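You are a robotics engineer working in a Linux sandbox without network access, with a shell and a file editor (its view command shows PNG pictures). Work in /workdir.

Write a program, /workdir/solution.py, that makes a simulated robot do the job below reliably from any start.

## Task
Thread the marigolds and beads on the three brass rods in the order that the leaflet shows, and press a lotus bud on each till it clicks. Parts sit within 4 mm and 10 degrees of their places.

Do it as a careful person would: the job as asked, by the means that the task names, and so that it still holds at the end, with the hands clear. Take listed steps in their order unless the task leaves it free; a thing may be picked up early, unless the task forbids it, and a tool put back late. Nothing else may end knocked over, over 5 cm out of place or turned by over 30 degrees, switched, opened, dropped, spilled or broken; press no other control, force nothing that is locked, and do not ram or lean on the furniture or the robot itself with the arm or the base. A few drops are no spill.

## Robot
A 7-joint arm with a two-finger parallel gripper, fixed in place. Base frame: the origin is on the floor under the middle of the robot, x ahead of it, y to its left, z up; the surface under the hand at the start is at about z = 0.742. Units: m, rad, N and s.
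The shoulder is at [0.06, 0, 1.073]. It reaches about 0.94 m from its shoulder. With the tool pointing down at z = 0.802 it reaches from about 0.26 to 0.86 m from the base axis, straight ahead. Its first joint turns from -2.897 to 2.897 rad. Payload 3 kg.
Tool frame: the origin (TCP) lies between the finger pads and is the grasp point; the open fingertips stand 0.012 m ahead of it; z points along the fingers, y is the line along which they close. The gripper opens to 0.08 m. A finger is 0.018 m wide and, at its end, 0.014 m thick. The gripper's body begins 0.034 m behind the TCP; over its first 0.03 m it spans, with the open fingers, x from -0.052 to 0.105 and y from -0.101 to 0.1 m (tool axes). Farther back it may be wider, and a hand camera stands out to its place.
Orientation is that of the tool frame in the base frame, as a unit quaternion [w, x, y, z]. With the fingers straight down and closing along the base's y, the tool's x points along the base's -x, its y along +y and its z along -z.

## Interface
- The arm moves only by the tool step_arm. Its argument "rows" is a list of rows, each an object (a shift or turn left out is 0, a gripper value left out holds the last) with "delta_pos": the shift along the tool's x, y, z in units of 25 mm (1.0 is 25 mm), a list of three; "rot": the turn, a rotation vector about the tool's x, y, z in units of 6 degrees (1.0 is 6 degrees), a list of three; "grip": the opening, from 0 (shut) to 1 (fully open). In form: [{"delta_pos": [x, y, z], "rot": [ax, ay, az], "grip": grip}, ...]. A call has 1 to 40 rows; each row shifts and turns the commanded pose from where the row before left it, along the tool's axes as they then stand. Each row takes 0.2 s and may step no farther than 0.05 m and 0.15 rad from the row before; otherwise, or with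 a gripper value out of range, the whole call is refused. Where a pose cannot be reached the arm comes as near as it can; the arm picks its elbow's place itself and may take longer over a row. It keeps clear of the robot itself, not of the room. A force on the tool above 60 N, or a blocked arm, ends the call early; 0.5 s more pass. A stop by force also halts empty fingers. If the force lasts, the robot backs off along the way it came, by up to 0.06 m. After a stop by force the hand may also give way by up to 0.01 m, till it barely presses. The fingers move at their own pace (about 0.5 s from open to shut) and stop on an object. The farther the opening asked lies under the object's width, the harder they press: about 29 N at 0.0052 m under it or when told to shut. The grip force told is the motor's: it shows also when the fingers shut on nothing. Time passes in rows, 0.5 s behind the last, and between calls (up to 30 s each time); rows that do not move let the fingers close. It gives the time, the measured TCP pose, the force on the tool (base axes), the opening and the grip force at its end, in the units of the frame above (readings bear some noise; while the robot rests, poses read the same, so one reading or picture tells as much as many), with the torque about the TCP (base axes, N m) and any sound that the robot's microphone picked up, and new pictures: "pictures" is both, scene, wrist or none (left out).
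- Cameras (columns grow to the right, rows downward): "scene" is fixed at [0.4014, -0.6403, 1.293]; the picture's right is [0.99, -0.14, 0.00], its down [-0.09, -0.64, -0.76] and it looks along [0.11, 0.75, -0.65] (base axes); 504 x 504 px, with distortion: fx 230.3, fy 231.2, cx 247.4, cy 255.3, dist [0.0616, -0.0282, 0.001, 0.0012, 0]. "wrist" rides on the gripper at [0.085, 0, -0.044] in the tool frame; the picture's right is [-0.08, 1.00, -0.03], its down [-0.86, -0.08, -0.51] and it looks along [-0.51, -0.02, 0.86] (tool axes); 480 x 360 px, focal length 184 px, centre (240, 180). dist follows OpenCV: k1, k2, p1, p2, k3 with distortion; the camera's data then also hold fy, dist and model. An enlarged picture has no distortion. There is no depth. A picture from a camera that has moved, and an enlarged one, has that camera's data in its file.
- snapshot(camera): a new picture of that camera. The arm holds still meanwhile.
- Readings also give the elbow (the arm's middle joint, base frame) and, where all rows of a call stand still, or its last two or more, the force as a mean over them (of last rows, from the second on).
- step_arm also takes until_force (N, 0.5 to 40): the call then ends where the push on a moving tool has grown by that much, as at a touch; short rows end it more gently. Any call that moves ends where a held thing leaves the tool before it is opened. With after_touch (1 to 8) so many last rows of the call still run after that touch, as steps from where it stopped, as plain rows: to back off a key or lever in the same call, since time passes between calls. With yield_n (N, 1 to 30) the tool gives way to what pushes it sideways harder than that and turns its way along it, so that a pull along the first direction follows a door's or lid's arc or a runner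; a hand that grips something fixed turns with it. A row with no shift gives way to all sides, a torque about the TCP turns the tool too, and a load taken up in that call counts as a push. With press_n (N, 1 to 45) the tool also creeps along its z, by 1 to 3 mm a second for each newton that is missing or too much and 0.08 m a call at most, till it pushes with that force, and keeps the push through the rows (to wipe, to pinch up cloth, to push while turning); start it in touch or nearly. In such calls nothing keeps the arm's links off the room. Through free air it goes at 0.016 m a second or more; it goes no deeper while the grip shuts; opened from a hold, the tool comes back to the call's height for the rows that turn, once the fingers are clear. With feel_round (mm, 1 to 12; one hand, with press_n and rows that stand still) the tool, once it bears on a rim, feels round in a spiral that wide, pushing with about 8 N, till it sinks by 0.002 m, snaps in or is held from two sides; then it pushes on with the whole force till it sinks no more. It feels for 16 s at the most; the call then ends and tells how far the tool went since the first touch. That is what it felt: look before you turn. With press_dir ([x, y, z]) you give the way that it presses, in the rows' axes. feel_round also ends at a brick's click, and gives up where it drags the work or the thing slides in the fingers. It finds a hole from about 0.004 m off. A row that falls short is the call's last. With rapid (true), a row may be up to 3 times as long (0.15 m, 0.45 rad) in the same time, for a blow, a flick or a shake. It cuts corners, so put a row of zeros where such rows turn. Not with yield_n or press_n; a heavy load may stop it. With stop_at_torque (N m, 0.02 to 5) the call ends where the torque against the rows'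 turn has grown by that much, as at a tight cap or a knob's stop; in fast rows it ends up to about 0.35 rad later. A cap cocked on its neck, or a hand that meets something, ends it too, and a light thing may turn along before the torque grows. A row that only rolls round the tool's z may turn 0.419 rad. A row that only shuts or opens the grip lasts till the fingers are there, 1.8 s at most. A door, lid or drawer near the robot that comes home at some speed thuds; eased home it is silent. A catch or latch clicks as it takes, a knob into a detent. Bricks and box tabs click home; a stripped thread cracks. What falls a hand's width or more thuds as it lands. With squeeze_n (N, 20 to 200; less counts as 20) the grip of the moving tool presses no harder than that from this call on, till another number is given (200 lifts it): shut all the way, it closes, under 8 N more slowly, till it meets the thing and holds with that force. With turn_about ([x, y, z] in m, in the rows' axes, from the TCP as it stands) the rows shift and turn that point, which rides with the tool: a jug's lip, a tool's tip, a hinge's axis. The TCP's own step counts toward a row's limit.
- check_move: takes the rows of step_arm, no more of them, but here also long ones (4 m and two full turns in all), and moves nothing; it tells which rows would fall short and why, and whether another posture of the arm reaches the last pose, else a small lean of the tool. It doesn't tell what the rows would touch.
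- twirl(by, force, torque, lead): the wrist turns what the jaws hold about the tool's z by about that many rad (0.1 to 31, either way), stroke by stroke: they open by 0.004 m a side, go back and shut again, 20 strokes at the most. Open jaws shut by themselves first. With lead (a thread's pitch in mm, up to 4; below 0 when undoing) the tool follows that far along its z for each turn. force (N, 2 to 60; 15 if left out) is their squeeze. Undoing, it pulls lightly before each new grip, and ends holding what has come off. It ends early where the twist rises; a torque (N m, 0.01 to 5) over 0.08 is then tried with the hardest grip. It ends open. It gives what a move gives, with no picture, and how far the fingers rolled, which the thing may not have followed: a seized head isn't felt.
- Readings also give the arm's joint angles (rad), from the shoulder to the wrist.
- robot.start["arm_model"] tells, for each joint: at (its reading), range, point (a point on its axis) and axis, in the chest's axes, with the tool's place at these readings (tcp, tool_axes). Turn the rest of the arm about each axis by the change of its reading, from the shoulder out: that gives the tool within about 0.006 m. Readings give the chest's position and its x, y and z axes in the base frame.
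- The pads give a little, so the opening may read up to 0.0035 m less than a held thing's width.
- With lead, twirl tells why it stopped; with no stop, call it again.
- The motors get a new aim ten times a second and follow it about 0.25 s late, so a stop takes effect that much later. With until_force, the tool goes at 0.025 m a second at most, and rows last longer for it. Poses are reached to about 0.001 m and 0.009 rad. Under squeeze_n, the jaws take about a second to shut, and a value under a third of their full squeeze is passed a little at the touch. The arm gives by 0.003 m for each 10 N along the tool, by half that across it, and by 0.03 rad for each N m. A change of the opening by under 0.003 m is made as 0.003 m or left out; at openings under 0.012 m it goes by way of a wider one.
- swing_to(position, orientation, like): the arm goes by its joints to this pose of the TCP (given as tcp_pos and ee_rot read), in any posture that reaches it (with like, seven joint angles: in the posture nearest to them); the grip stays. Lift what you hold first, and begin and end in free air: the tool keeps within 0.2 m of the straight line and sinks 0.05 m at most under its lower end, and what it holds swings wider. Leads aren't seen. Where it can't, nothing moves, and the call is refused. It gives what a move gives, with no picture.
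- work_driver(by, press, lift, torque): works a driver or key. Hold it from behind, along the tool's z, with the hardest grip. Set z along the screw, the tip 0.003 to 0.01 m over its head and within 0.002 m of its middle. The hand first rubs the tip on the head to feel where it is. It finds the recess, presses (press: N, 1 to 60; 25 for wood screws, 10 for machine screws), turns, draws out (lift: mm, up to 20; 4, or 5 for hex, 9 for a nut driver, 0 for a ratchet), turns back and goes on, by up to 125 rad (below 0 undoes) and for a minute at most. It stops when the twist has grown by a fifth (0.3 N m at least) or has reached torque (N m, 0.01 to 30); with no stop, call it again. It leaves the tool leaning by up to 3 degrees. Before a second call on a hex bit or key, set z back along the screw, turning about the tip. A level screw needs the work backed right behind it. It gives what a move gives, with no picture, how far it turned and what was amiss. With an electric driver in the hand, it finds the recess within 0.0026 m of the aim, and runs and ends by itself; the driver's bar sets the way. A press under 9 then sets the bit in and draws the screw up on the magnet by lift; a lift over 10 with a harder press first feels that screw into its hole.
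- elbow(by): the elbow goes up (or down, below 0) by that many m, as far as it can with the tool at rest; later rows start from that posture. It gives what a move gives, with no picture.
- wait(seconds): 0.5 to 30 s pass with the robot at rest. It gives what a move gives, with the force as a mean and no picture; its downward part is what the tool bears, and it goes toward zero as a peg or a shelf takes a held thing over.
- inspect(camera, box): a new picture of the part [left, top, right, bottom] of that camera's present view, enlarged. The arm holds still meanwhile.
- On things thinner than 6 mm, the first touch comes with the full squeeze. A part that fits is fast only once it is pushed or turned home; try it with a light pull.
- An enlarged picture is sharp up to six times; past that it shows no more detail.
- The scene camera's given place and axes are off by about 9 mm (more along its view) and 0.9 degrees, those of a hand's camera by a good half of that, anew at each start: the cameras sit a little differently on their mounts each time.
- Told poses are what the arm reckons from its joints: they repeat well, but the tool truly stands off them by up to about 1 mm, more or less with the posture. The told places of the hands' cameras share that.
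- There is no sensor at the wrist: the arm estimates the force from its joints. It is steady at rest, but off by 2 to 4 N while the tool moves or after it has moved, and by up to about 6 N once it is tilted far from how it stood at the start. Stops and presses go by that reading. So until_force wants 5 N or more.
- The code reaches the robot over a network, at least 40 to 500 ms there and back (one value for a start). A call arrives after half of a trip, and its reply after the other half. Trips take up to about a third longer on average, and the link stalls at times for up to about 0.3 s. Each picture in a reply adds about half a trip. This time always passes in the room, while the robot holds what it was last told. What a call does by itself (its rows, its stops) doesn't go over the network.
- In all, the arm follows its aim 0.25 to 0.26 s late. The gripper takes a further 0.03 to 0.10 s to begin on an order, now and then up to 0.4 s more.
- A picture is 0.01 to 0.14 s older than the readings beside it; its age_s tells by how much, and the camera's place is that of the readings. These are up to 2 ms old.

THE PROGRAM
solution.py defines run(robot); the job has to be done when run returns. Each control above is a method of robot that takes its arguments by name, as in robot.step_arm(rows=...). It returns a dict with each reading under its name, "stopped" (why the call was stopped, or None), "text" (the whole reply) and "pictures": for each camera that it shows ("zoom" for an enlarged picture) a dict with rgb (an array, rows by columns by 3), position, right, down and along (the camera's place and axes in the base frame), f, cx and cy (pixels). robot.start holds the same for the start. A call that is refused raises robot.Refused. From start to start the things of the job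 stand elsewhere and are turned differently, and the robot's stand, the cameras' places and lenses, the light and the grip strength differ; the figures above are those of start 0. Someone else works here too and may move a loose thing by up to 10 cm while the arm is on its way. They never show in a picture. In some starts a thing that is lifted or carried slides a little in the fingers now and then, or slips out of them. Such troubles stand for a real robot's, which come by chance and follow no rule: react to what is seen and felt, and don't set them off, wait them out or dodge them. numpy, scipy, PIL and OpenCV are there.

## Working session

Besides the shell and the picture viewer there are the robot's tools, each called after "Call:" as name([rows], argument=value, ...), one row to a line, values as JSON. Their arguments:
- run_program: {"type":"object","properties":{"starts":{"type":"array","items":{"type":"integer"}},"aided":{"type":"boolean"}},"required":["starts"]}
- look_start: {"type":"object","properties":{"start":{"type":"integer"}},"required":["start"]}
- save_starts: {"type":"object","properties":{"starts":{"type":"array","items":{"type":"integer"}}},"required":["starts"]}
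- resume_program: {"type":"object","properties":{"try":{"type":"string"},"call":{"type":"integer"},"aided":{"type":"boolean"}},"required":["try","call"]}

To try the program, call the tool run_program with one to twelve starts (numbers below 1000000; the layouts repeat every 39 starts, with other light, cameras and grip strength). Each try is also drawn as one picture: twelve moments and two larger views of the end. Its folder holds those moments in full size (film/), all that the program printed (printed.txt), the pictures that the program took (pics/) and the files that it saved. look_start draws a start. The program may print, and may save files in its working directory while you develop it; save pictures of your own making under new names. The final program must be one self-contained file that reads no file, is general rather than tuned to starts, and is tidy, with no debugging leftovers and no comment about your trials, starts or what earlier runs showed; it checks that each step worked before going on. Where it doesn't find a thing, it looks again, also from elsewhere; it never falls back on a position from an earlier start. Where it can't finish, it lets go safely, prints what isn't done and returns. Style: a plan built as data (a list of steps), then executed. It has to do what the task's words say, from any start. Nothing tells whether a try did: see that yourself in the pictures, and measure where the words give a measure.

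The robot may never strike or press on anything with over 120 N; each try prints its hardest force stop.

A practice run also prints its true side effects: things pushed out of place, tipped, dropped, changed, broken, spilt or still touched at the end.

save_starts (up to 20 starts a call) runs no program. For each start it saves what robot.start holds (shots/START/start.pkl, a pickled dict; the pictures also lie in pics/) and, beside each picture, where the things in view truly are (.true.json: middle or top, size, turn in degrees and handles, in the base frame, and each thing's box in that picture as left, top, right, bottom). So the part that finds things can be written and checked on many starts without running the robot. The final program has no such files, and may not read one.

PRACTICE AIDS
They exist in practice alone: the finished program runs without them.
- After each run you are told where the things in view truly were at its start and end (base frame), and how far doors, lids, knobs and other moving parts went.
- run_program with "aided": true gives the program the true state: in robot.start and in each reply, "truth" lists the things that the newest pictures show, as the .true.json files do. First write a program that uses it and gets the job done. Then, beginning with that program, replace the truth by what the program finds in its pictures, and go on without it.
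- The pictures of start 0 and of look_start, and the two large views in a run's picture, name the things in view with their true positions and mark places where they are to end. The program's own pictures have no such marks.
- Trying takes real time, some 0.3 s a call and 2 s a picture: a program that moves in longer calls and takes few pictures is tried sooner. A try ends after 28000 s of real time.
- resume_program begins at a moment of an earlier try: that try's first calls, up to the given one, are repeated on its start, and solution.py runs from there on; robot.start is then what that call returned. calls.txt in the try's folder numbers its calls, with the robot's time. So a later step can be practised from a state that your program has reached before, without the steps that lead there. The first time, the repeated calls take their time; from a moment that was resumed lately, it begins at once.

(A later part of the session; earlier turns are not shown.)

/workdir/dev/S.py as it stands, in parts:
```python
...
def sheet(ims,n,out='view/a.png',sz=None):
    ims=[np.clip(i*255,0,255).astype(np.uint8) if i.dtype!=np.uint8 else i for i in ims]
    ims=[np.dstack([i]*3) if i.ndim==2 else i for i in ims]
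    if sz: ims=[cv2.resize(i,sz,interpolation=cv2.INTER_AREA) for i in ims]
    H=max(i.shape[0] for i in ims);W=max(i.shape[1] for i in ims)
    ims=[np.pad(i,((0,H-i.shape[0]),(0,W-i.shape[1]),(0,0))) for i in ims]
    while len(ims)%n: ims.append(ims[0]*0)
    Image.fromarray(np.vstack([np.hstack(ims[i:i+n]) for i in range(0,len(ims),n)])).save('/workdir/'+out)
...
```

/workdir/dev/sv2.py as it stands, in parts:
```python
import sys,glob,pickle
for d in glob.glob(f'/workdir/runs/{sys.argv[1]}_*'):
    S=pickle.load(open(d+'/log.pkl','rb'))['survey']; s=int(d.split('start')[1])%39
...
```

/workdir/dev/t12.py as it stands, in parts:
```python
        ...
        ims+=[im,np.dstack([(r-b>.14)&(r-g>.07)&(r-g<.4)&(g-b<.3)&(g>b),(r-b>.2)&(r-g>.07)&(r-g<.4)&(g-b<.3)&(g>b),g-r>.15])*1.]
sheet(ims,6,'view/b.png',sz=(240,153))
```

View /workdir/runs/031_start160/film.png

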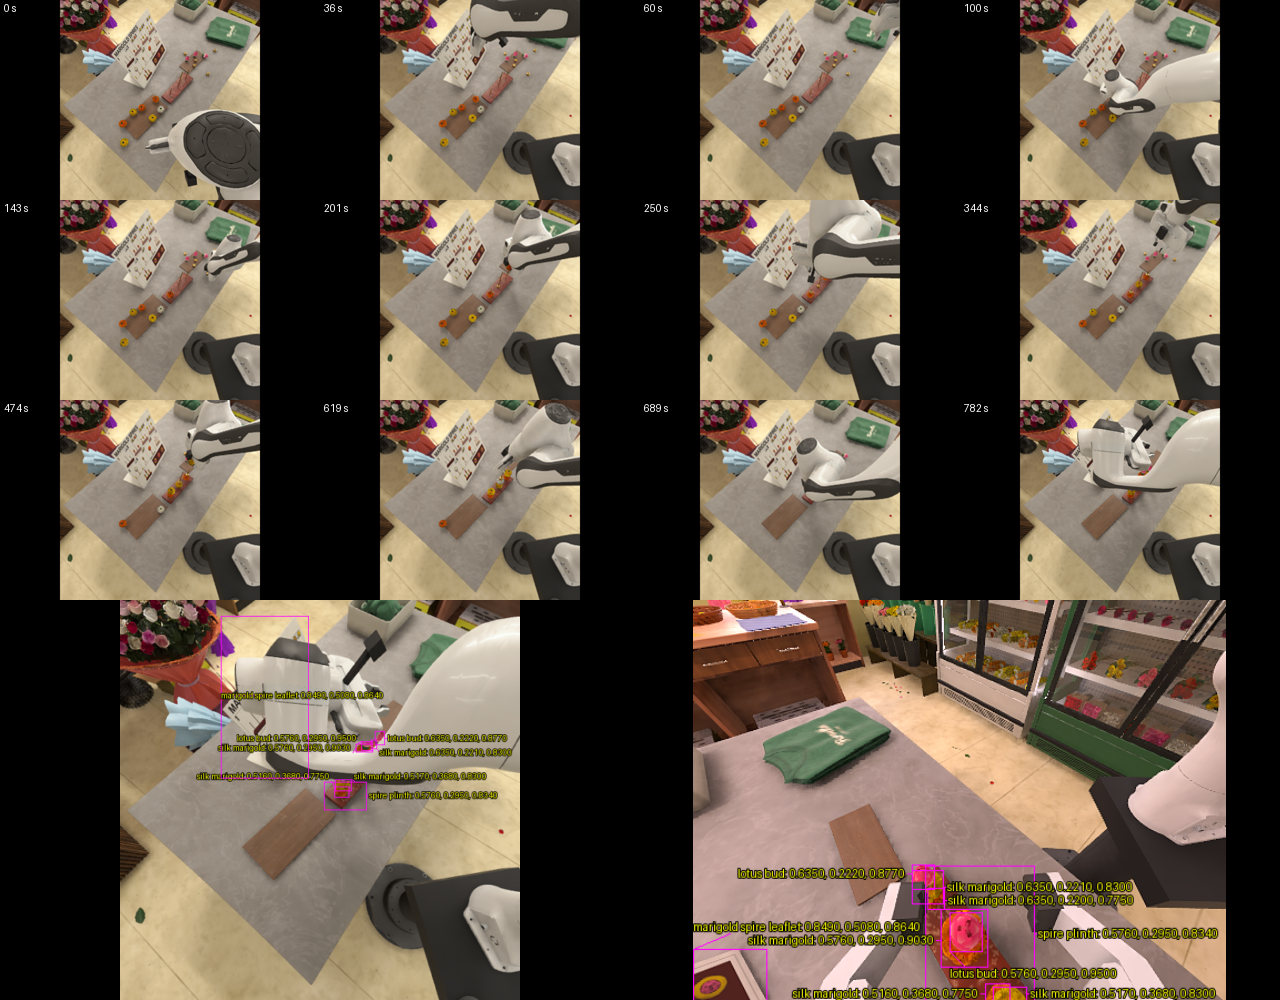

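```bash
cd /workdir && ls runs/031_start151/pics | wc -l; grep -c -E 'inspect|snapshot' runs/031_start151/calls.txt; cat runs/031_start151/pics/490_zoom.json | tr -d ' \n' | cut -c1-700; echo; ls runs/031_start151/pics | head -8; cmp solution.py runs/031_start151/solution.py && echo same; python - <<'E'
import glob
for d in sorted(glob.glob('/workdir/runs/031_*')):
    s=''.join({'step_arm':'.','swing_to':'S','inspect':'i','snapshot':'P'}.get(l.split()[3],'?') for l in open(d+'/calls.txt') if l.split()[0].isdigit())
    print(d[-3:],s)
E
```

```text
266
131
{"position":[0.5845,-0.1313,0.9364],"right":[-0.8037,-0.5926,-0.0537],"down":[0.0727,-0.1872,0.9796],"along":[-0.5906,0.7834,0.1935],"f":339.1,"cx":185.3,"cy":288.4,"age_s":0.024}

000_scene.json
000_scene.png
000_wrist.json
000_wrist.png
001_scene.json
001_scene.png
003_wrist.json
003_wrist.png
same
151 PSPiSPSPiiiPiiiSPiiiSPiiiSPSPiSPiSiiiSiiiSiiiSiiiSiSiSiSiSi.S.i..i....S.i.i.....i.Si.S.i..i....S.i.i.....i.Si.S.i..i....S.i.i.....i.Si.S.i..i....S.i.i.....i.Si.S.i..i....S.i.i.....i.Si.S.i..i....S.i.i.....i.Si.S.i..i....S.i.i.....i.Si.S.i..i....S.i.i.....i.Si.S.i..i....S.i.i.....i.Si.S.i..i....S.i.i.....i.Si.S.i..i....S.i.i.....i.Si.S.i..i....S.i.i.....i.Si.S.i..i....S.i.i........i.Si.S.i..i....S.i.i.......i.Si.S.i..i....S.i.S..i........i.
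152 PSPiSPSPiiiSPiiiSPiiiSPiiiSPSPiSPiSiiiSiiiSiiiSiiiSiiiSiSiSiSiSiSi.S.i..i....S.i.i.....i.Si.S.i..i....S.i.i.....i.Si.S.i..i.....Si.S.i..i....S.i.i.....i.Si.S.i..i.....SiiiSiiiSiiiSiSi.S.i..i....S.i.i.....i.Si.S.i..i....S.i.i.....i.Si.S.i..i....S.i.i.....i.Si.S.i..i....S.i.i.....i.Si.S.i..i....S.i.i.....i.Si.S.i..i....S.i.i.....i.Si.S.i.SiSiSi.S.i..i....S.i.i.....i.Si.S.i..i....S.i.S..i.....i.Si.S.i..i....S.i.i.....i.Si.S.i..i....S.i.S..i......i.Si.S.i..i....S.i.i......i.Si.S.i..i....S.i.i......i.
153 PSPiSPSPiiiSPiiiSPiiiSPiiiSPSPiSPiSiiiSiiiSiiiSiiiSiiiSiSiSiSiSiSiSi.S.i.Si.S.i..i....S.i.i.....i.Si.S.i..i....S.i.i.....i.SiSiSi.S.i..i....S.i.i.....i.Si.S.i..i....S.i.i.....i.Si.S.i..i....S.i.i.....i.Si.S.i..i....S.i.i.....i.Si.S.i..i.....SiiiSiiiSiiiSiSi.S.i..i....S.i.i.....i.Si.S.i..i....S.i.i.....i.Si.S.i..i....S.i.i.....i.Si.S.i..i....S.i.i.....i.Si.S.i..i....S.i.i.....i.Si.S.i..i....S.i.i.....i.Si.S.i..i....S.i.i......i.Si.S.i..i....S.i.i......i.Si.S.i..i....S.i.S..i......i.
154 PSPiSPSPiiiSPiiiSPiiiSPiiiSPSPiSPiSiiiSiiiSiiiSiiiSiSiSiSiSiSiSi.S.i..i....S.i.i.....i.Si.S.i..i....S.i.i.....i.Si.S.i..i....S.i.i.....i.Si.S.i..i....S.i.i.....i.Si.S.i..i....S.i.i.....i.Si.S.i..i....S.i.i.....i.Si.S.i..i....S.i.i.....i.Si.S.i..i....S.i.i.....i.Si.S.i..i....S.i.S..i.....i.Si.S.i..i....S.i.i.....i.Si.S.i..i....S.i.i.....i.Si.S.i..i....S.i.i.....i.Si.S.i..i....S.i.i.......i.Si.S.i..i....S.i.i.......i.Si.S..i..i.....S.i.S..i......i.
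155 PSPiSPSPiiiSPiiiSPiiiSPiiiSPSPiSPiSiiiSiiiSiiiSiiiSiSiSiSiSiSi.S.i..i....S.i.i.....i.Si.S.i..i....S.i.i.....i.Si.S.i..i....S.i.i.....i.Si.S.i..i....S.i.i.....i.Si.S.i..i....S.i.i.....i.Si.S.i..i....S.i.i.....i.Si.S.i..i....S.i.S..i.....i.Si.S.i..i.....Si.S.i..i....S.i.i.....i.Si.S.i..i....SS.i.S..i.....i.Si.S.i..i....S.i.i.....i.Si.S.i..i....S.i.i.....i.Si.S.i..i....S.i.i.....i.Si.S.i..i....S.i.i....i....i......i.Si.S.i..i....S.i.i.....i.Si.S.i..i....S.i.S..i......i.
156 PSPiSPSPiiiSPiiiSPiiiSPiiiSPSPiSPiSiiiSiiiSiiiSiiiSiiiSiiSiiSiiSiiSiiSiiSiiiSiiiSiSi.S.i..i....S.i.i.....i.Si.S.i..i....S.i.i.....i.Si.S.i..i....S.i.i.....i.Si.S.i..i....S.i.i.....i.Si.S.i..i....S.i.i.....i.Si.S.i..i....S.i.i.....i.Si.S.i..i....S.i.i.....i.Si.S.i..i....S.i.i.....i.Si.S.i..i....S.i.i.....i.Si.S.i..i....S.i.i.....i.Si.S.i..i....S.i.i.....i.Si.S..i..i.....S.i.S..i.....i.Si.S.i..i....S.i.i......i.Si.S.i..i....S.i.i.......i.Si.S.i.SiSiSi.S.i..i....S.i.S..i......i.
157 P.SPiSPSPiiiSPiiiSPiiiSPiiiSPSPiSPiSiiiSiiiSiiiSiiiSiSiSiSiSi.S.i..i....SPS.....Si.S..i..i.....SPS.....Si.S.i..i....S.i.i.....i.Si.S.i..i....S.i.i.....i.Si.S.i..i....S.i.i.....i.Si.S.i..i....S.i.i.....i.Si.S.i..i....S.i.i.....i.Si.S.i..i....S.i.i.....i.Si.S.i..i....S.i.i.....i.Si.S.i..i....S.i.i.....i.Si.S.i..i....S.i.i.....i.Si.S.i..i....S.i.i.....i.Si.S.i..i....S.i.i.....i.Si.S.i..i....S.i.i.....i.Si.S.i..i....S.i.i.......i.Si.S.i..i....S.i.i.......i.Si.S.i..i....S.i.S..i.......i.
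158 PSPiSPSPiiiSPiiiSPiiiSPiiiSPSPiSPiSiiiSiiiSiiiSiiiSiSiSiSiSi.S.i..i....S.i.i.....i.Si.S.i..i....S.i.i.....i.Si.S.i..i....S.i.i.....i.Si.S.i..i....S.i.i.....i.Si.S.i..i....S.i.i.....i.Si.S.i..i....S.i.i.....i.Si.S.i..i....S.i.i.....i.Si.S.i..i....S.i.i.....i.Si.S.i..i....S.i.i.....i.Si.S.i..i....S.i.i.....i.Si.S.i..i....S.i.S..i.....i.Si.S.i..i....S.i.i.....i.Si.S.i..i....S.i.i......i.Si.S.i..i....S.i.i.......i.Si.S.i..i....S.i.S..i......i.
159 P.SPiSPSPiiiSPiiiSPiiiSPiiiSPSPiSPiSiiiSiiiSiiiSiiiSiSiSiSi.S.i..i....S.i.i......i.Si.S.i..i....S.i.i.....i.Si.S.i..i....S.i.i.....i.Si.S.i..i....S.i.i.....i.Si.S.i.Si.S.i..i....S.i.i.....i.SiSi.S.i..i....S.i.i.....i.Si.S.i..i....S.i.i.....i.Si.S.i..i....S.i.i.....i.Si.S.i.Si.S.i..i....S.i.i.....i.Si.S.i..i....S.i.i.....i.Si.S.i..i....S.i.i.....i.Si.S.i..i....S.i.i.....i.Si.S.i..i....S.i.i......i.Si.S.i..i....S.i.i......i.Si.S..i..i.....S.i.S..i......i.
160 PSPiSPSPiiiSPiiiSPiiiSPiiiSPSPiSPiSiiiSiiiSiiiSiiiSiiiSiSiSiSiSiSi.S.i..i....S.i.i.....i.Si.S.i..i....S.i.i.....i.Si.S.i..i....S.i.i.....i.Si.S.i..i....S.i.i.....i.Si.S.i..i....S.i.i.....i.Si.S.i.Si.S.i..i....S.i.i.....i.SiSi.S.i..i....S.i.i.....i.Si.S.i..i....S.i.i.....i.Si.S.i.Si.S.i..i....S.i.i.....i.Si.S.i..i.....SiSiSi.S.i..i....S.i.S..i....i....i.....i.Si.S.i..i....S.i.i.....i.Si.S.i..i....S.i.i.....i.Si.S.i..i....S.i.i......i.Si.S.i..i....S.i.i......i.Si.S.i..i....S.i.S..i......i.
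161 PSPiSPSPiiiSPiiiSPiiiSPiiiSPSPiSPiSiiiSiiiSiiiSiiiSiSiSiSi.S.i..i....S.i.i.....i.Si.S.i..i....S.i.i.....i.Si.S.i..i....S.i.i.....i.Si.S.i..i....S.i.i.....i.Si.S.i..i....S.i.i.....i.Si.S.i..i....S.i.i.....i.Si.S.i..i....S.i.i.....i.Si.S.i..i....S.i.i.....i.Si.S..i..i....S.i.i.....i.Si.S.i..i....S.i.i.....i.Si.S.i..i....S.i.i.....i.Si.S.i..i....S.i.i.....i.Si.S.i..i....S.i.i......i.Si.S.i..i....S.i.i......i.Si.S.i..i....S.i.S..i......i.
162 PSPiSPSPiiiSPiiiSPiiiSPiiiSPSPiSPiSiiiSiiiSiiiSiiiSiSiSiSiSi.S.i..i....SPS.....Si.S..i..i.....S.i.i.....i.Si.S.i..i....S.i.i.....i.Si.S.i..i....S.i.i.....i.Si.S.i..i....S.i.i.....i.Si.S.i..i....S.i.i.....i.Si.S.i..i....S.i.i.....i.Si.S.i..i....S.i.i.....i.Si.S.i..i....S.i.i.....i.Si.S.i..i....S.i.i.....i.Si.S.i..i....S.i.i.....i.Si.S.i..i....S.i.i.....i.Si.S.i..i....S.i.i.....i.Si.S.i..i....S.i.i.......i.Si.S.i..i....S.i.i......i.SiSiSi.S.i..i....S.i.S..i......i.
```

```bash
cd /workdir/dev && cat > fin.py <<'E'
from S import *
import re
def calls(d):
    s=''.join({'step_arm':'.','swing_to':'S','inspect':'i','snapshot':'P'}.get(l.split()[3],'?') for l in open(d+'/calls.txt') if l.split()[0].isdigit())
    P=[p for p in sorted(glob.glob(d+'/pics/*.png')) if '/000_' not in p]
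    return s,dict(zip([k for k,c in enumerate(s) if c in 'iP'],P))
def rd(p,n): return cv2.resize(np.array(Image.open(p).convert('RGB')),(n,n),interpolation=cv2.INTER_AREA)
ims=[];lost=[]
for d in sorted(glob.glob(f'/workdir/runs/{sys.argv[1]}_*')):
    s,P=calls(d); hits=[m.end()-1 for m in re.finditer(r'S\.i\.(S\.+)?i(\.{4}i)*\.{5,}i',s)]
    L=[m for m in re.finditer(r'\.i\.\.i\.{4,}S?\.?Si',s)]
    print(d[-3:],len(hits),len(L))
    row=[rd(P[k],96) for k in hits][:15]; cv2.putText(row[0],d[-3:],(2,14),0,.5,(255,255,255),2); ims+=row+[row[0]*0]*(15-len(row))
    for m in L:
        K=[k for k in sorted(P) if k>m.start()]; nxt=re.search(r'Si\.S\.+i',s[m.end()-2:]).start()+m.end()-1
        row=[rd(P[k],200) for k in ([max(k for k in P if k<m.start()),K[1],nxt])]; cv2.putText(row[0],d[-3:],(2,14),0,.5,(255,255,255),2); lost+=row
sheet(ims,15); sheet(lost,6,'view/b.png')
E
python fin.py 031
```

```text
151 15 0
152 15 2
153 15 1
154 15 0
155 15 1
156 15 0
157 15 0
158 15 0
159 15 0
160 15 1
161 15 0
162 15 0
```

View /workdir/view/a.png

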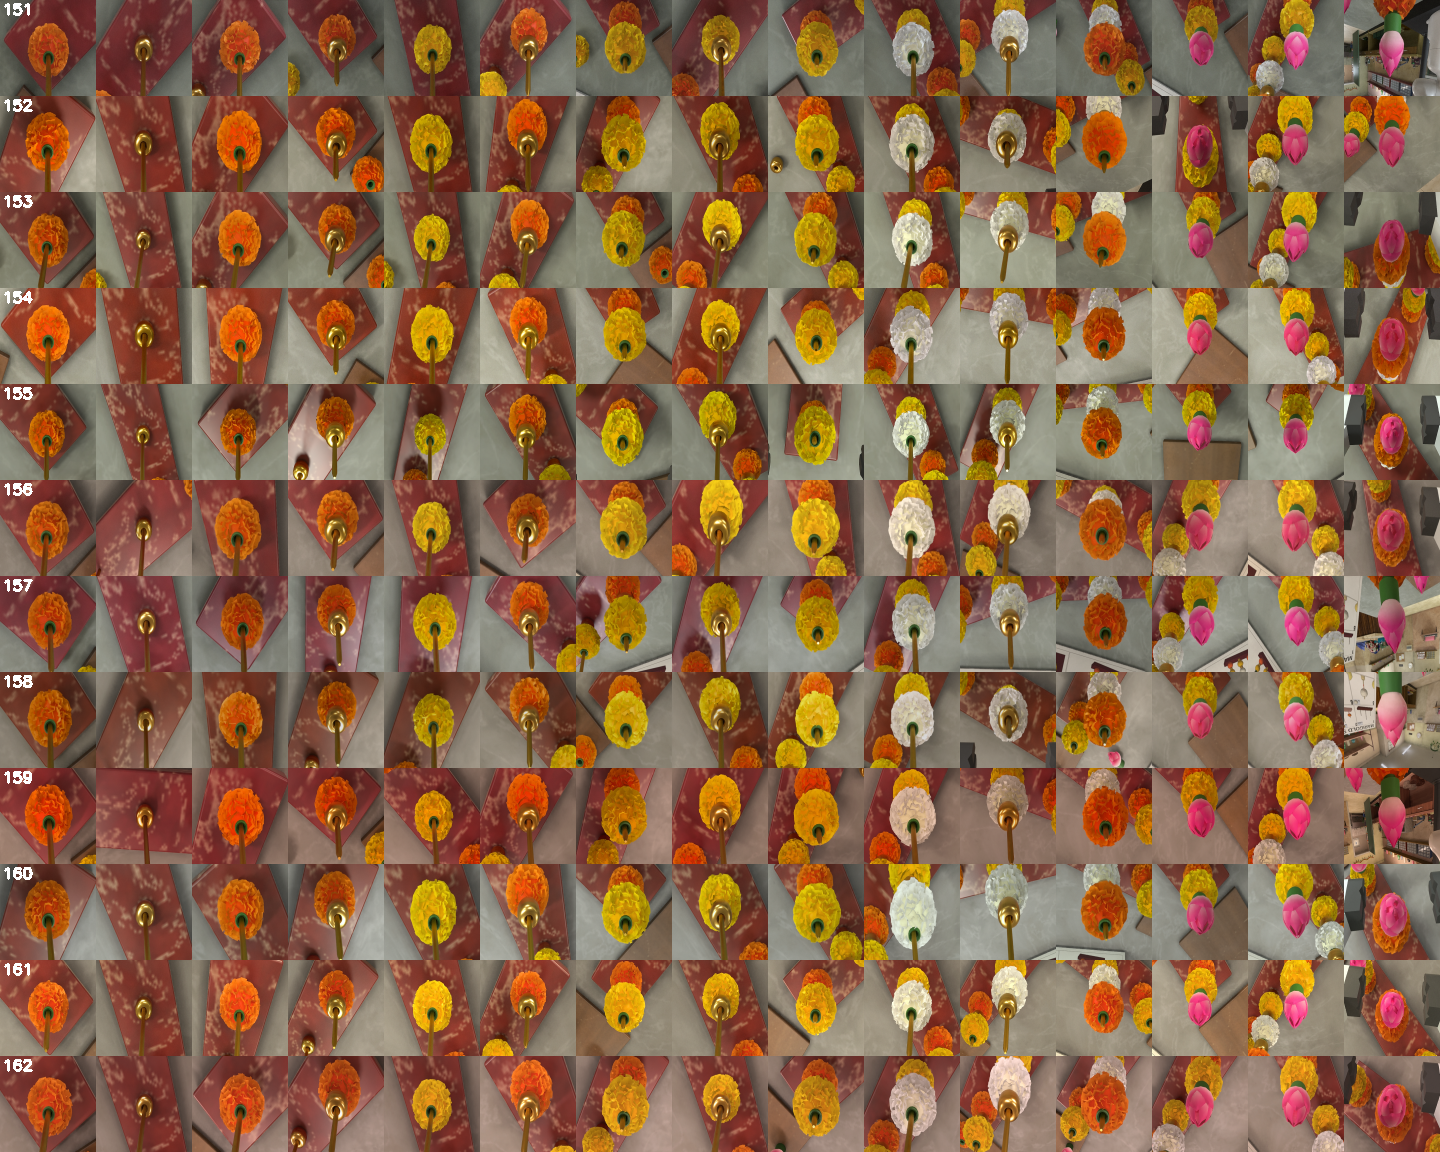

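View /workdir/view/b.png

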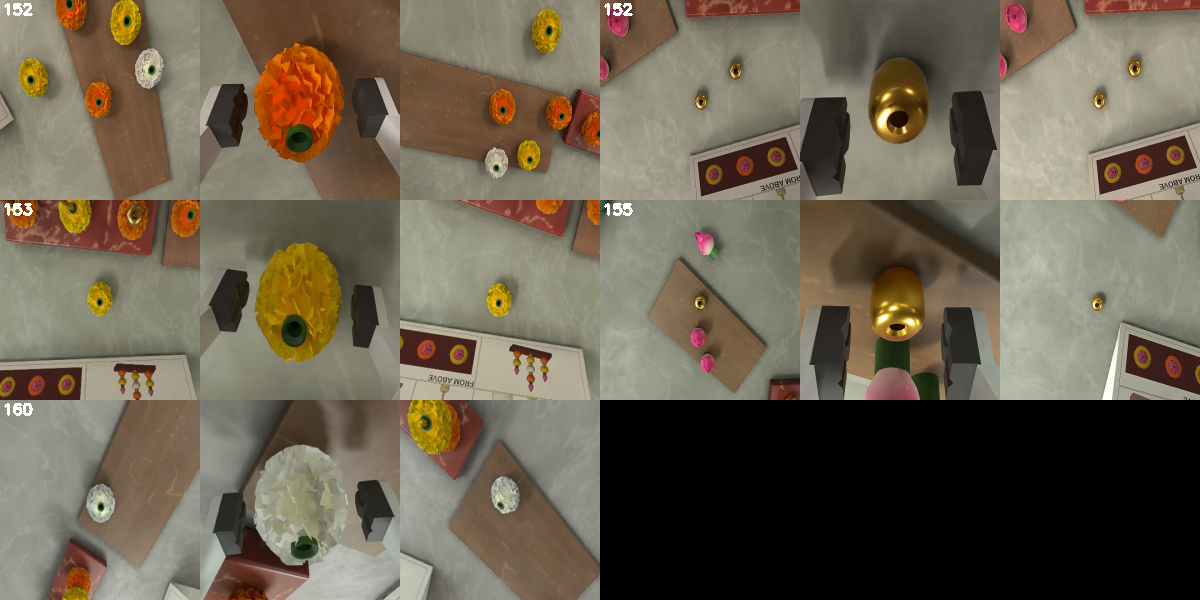

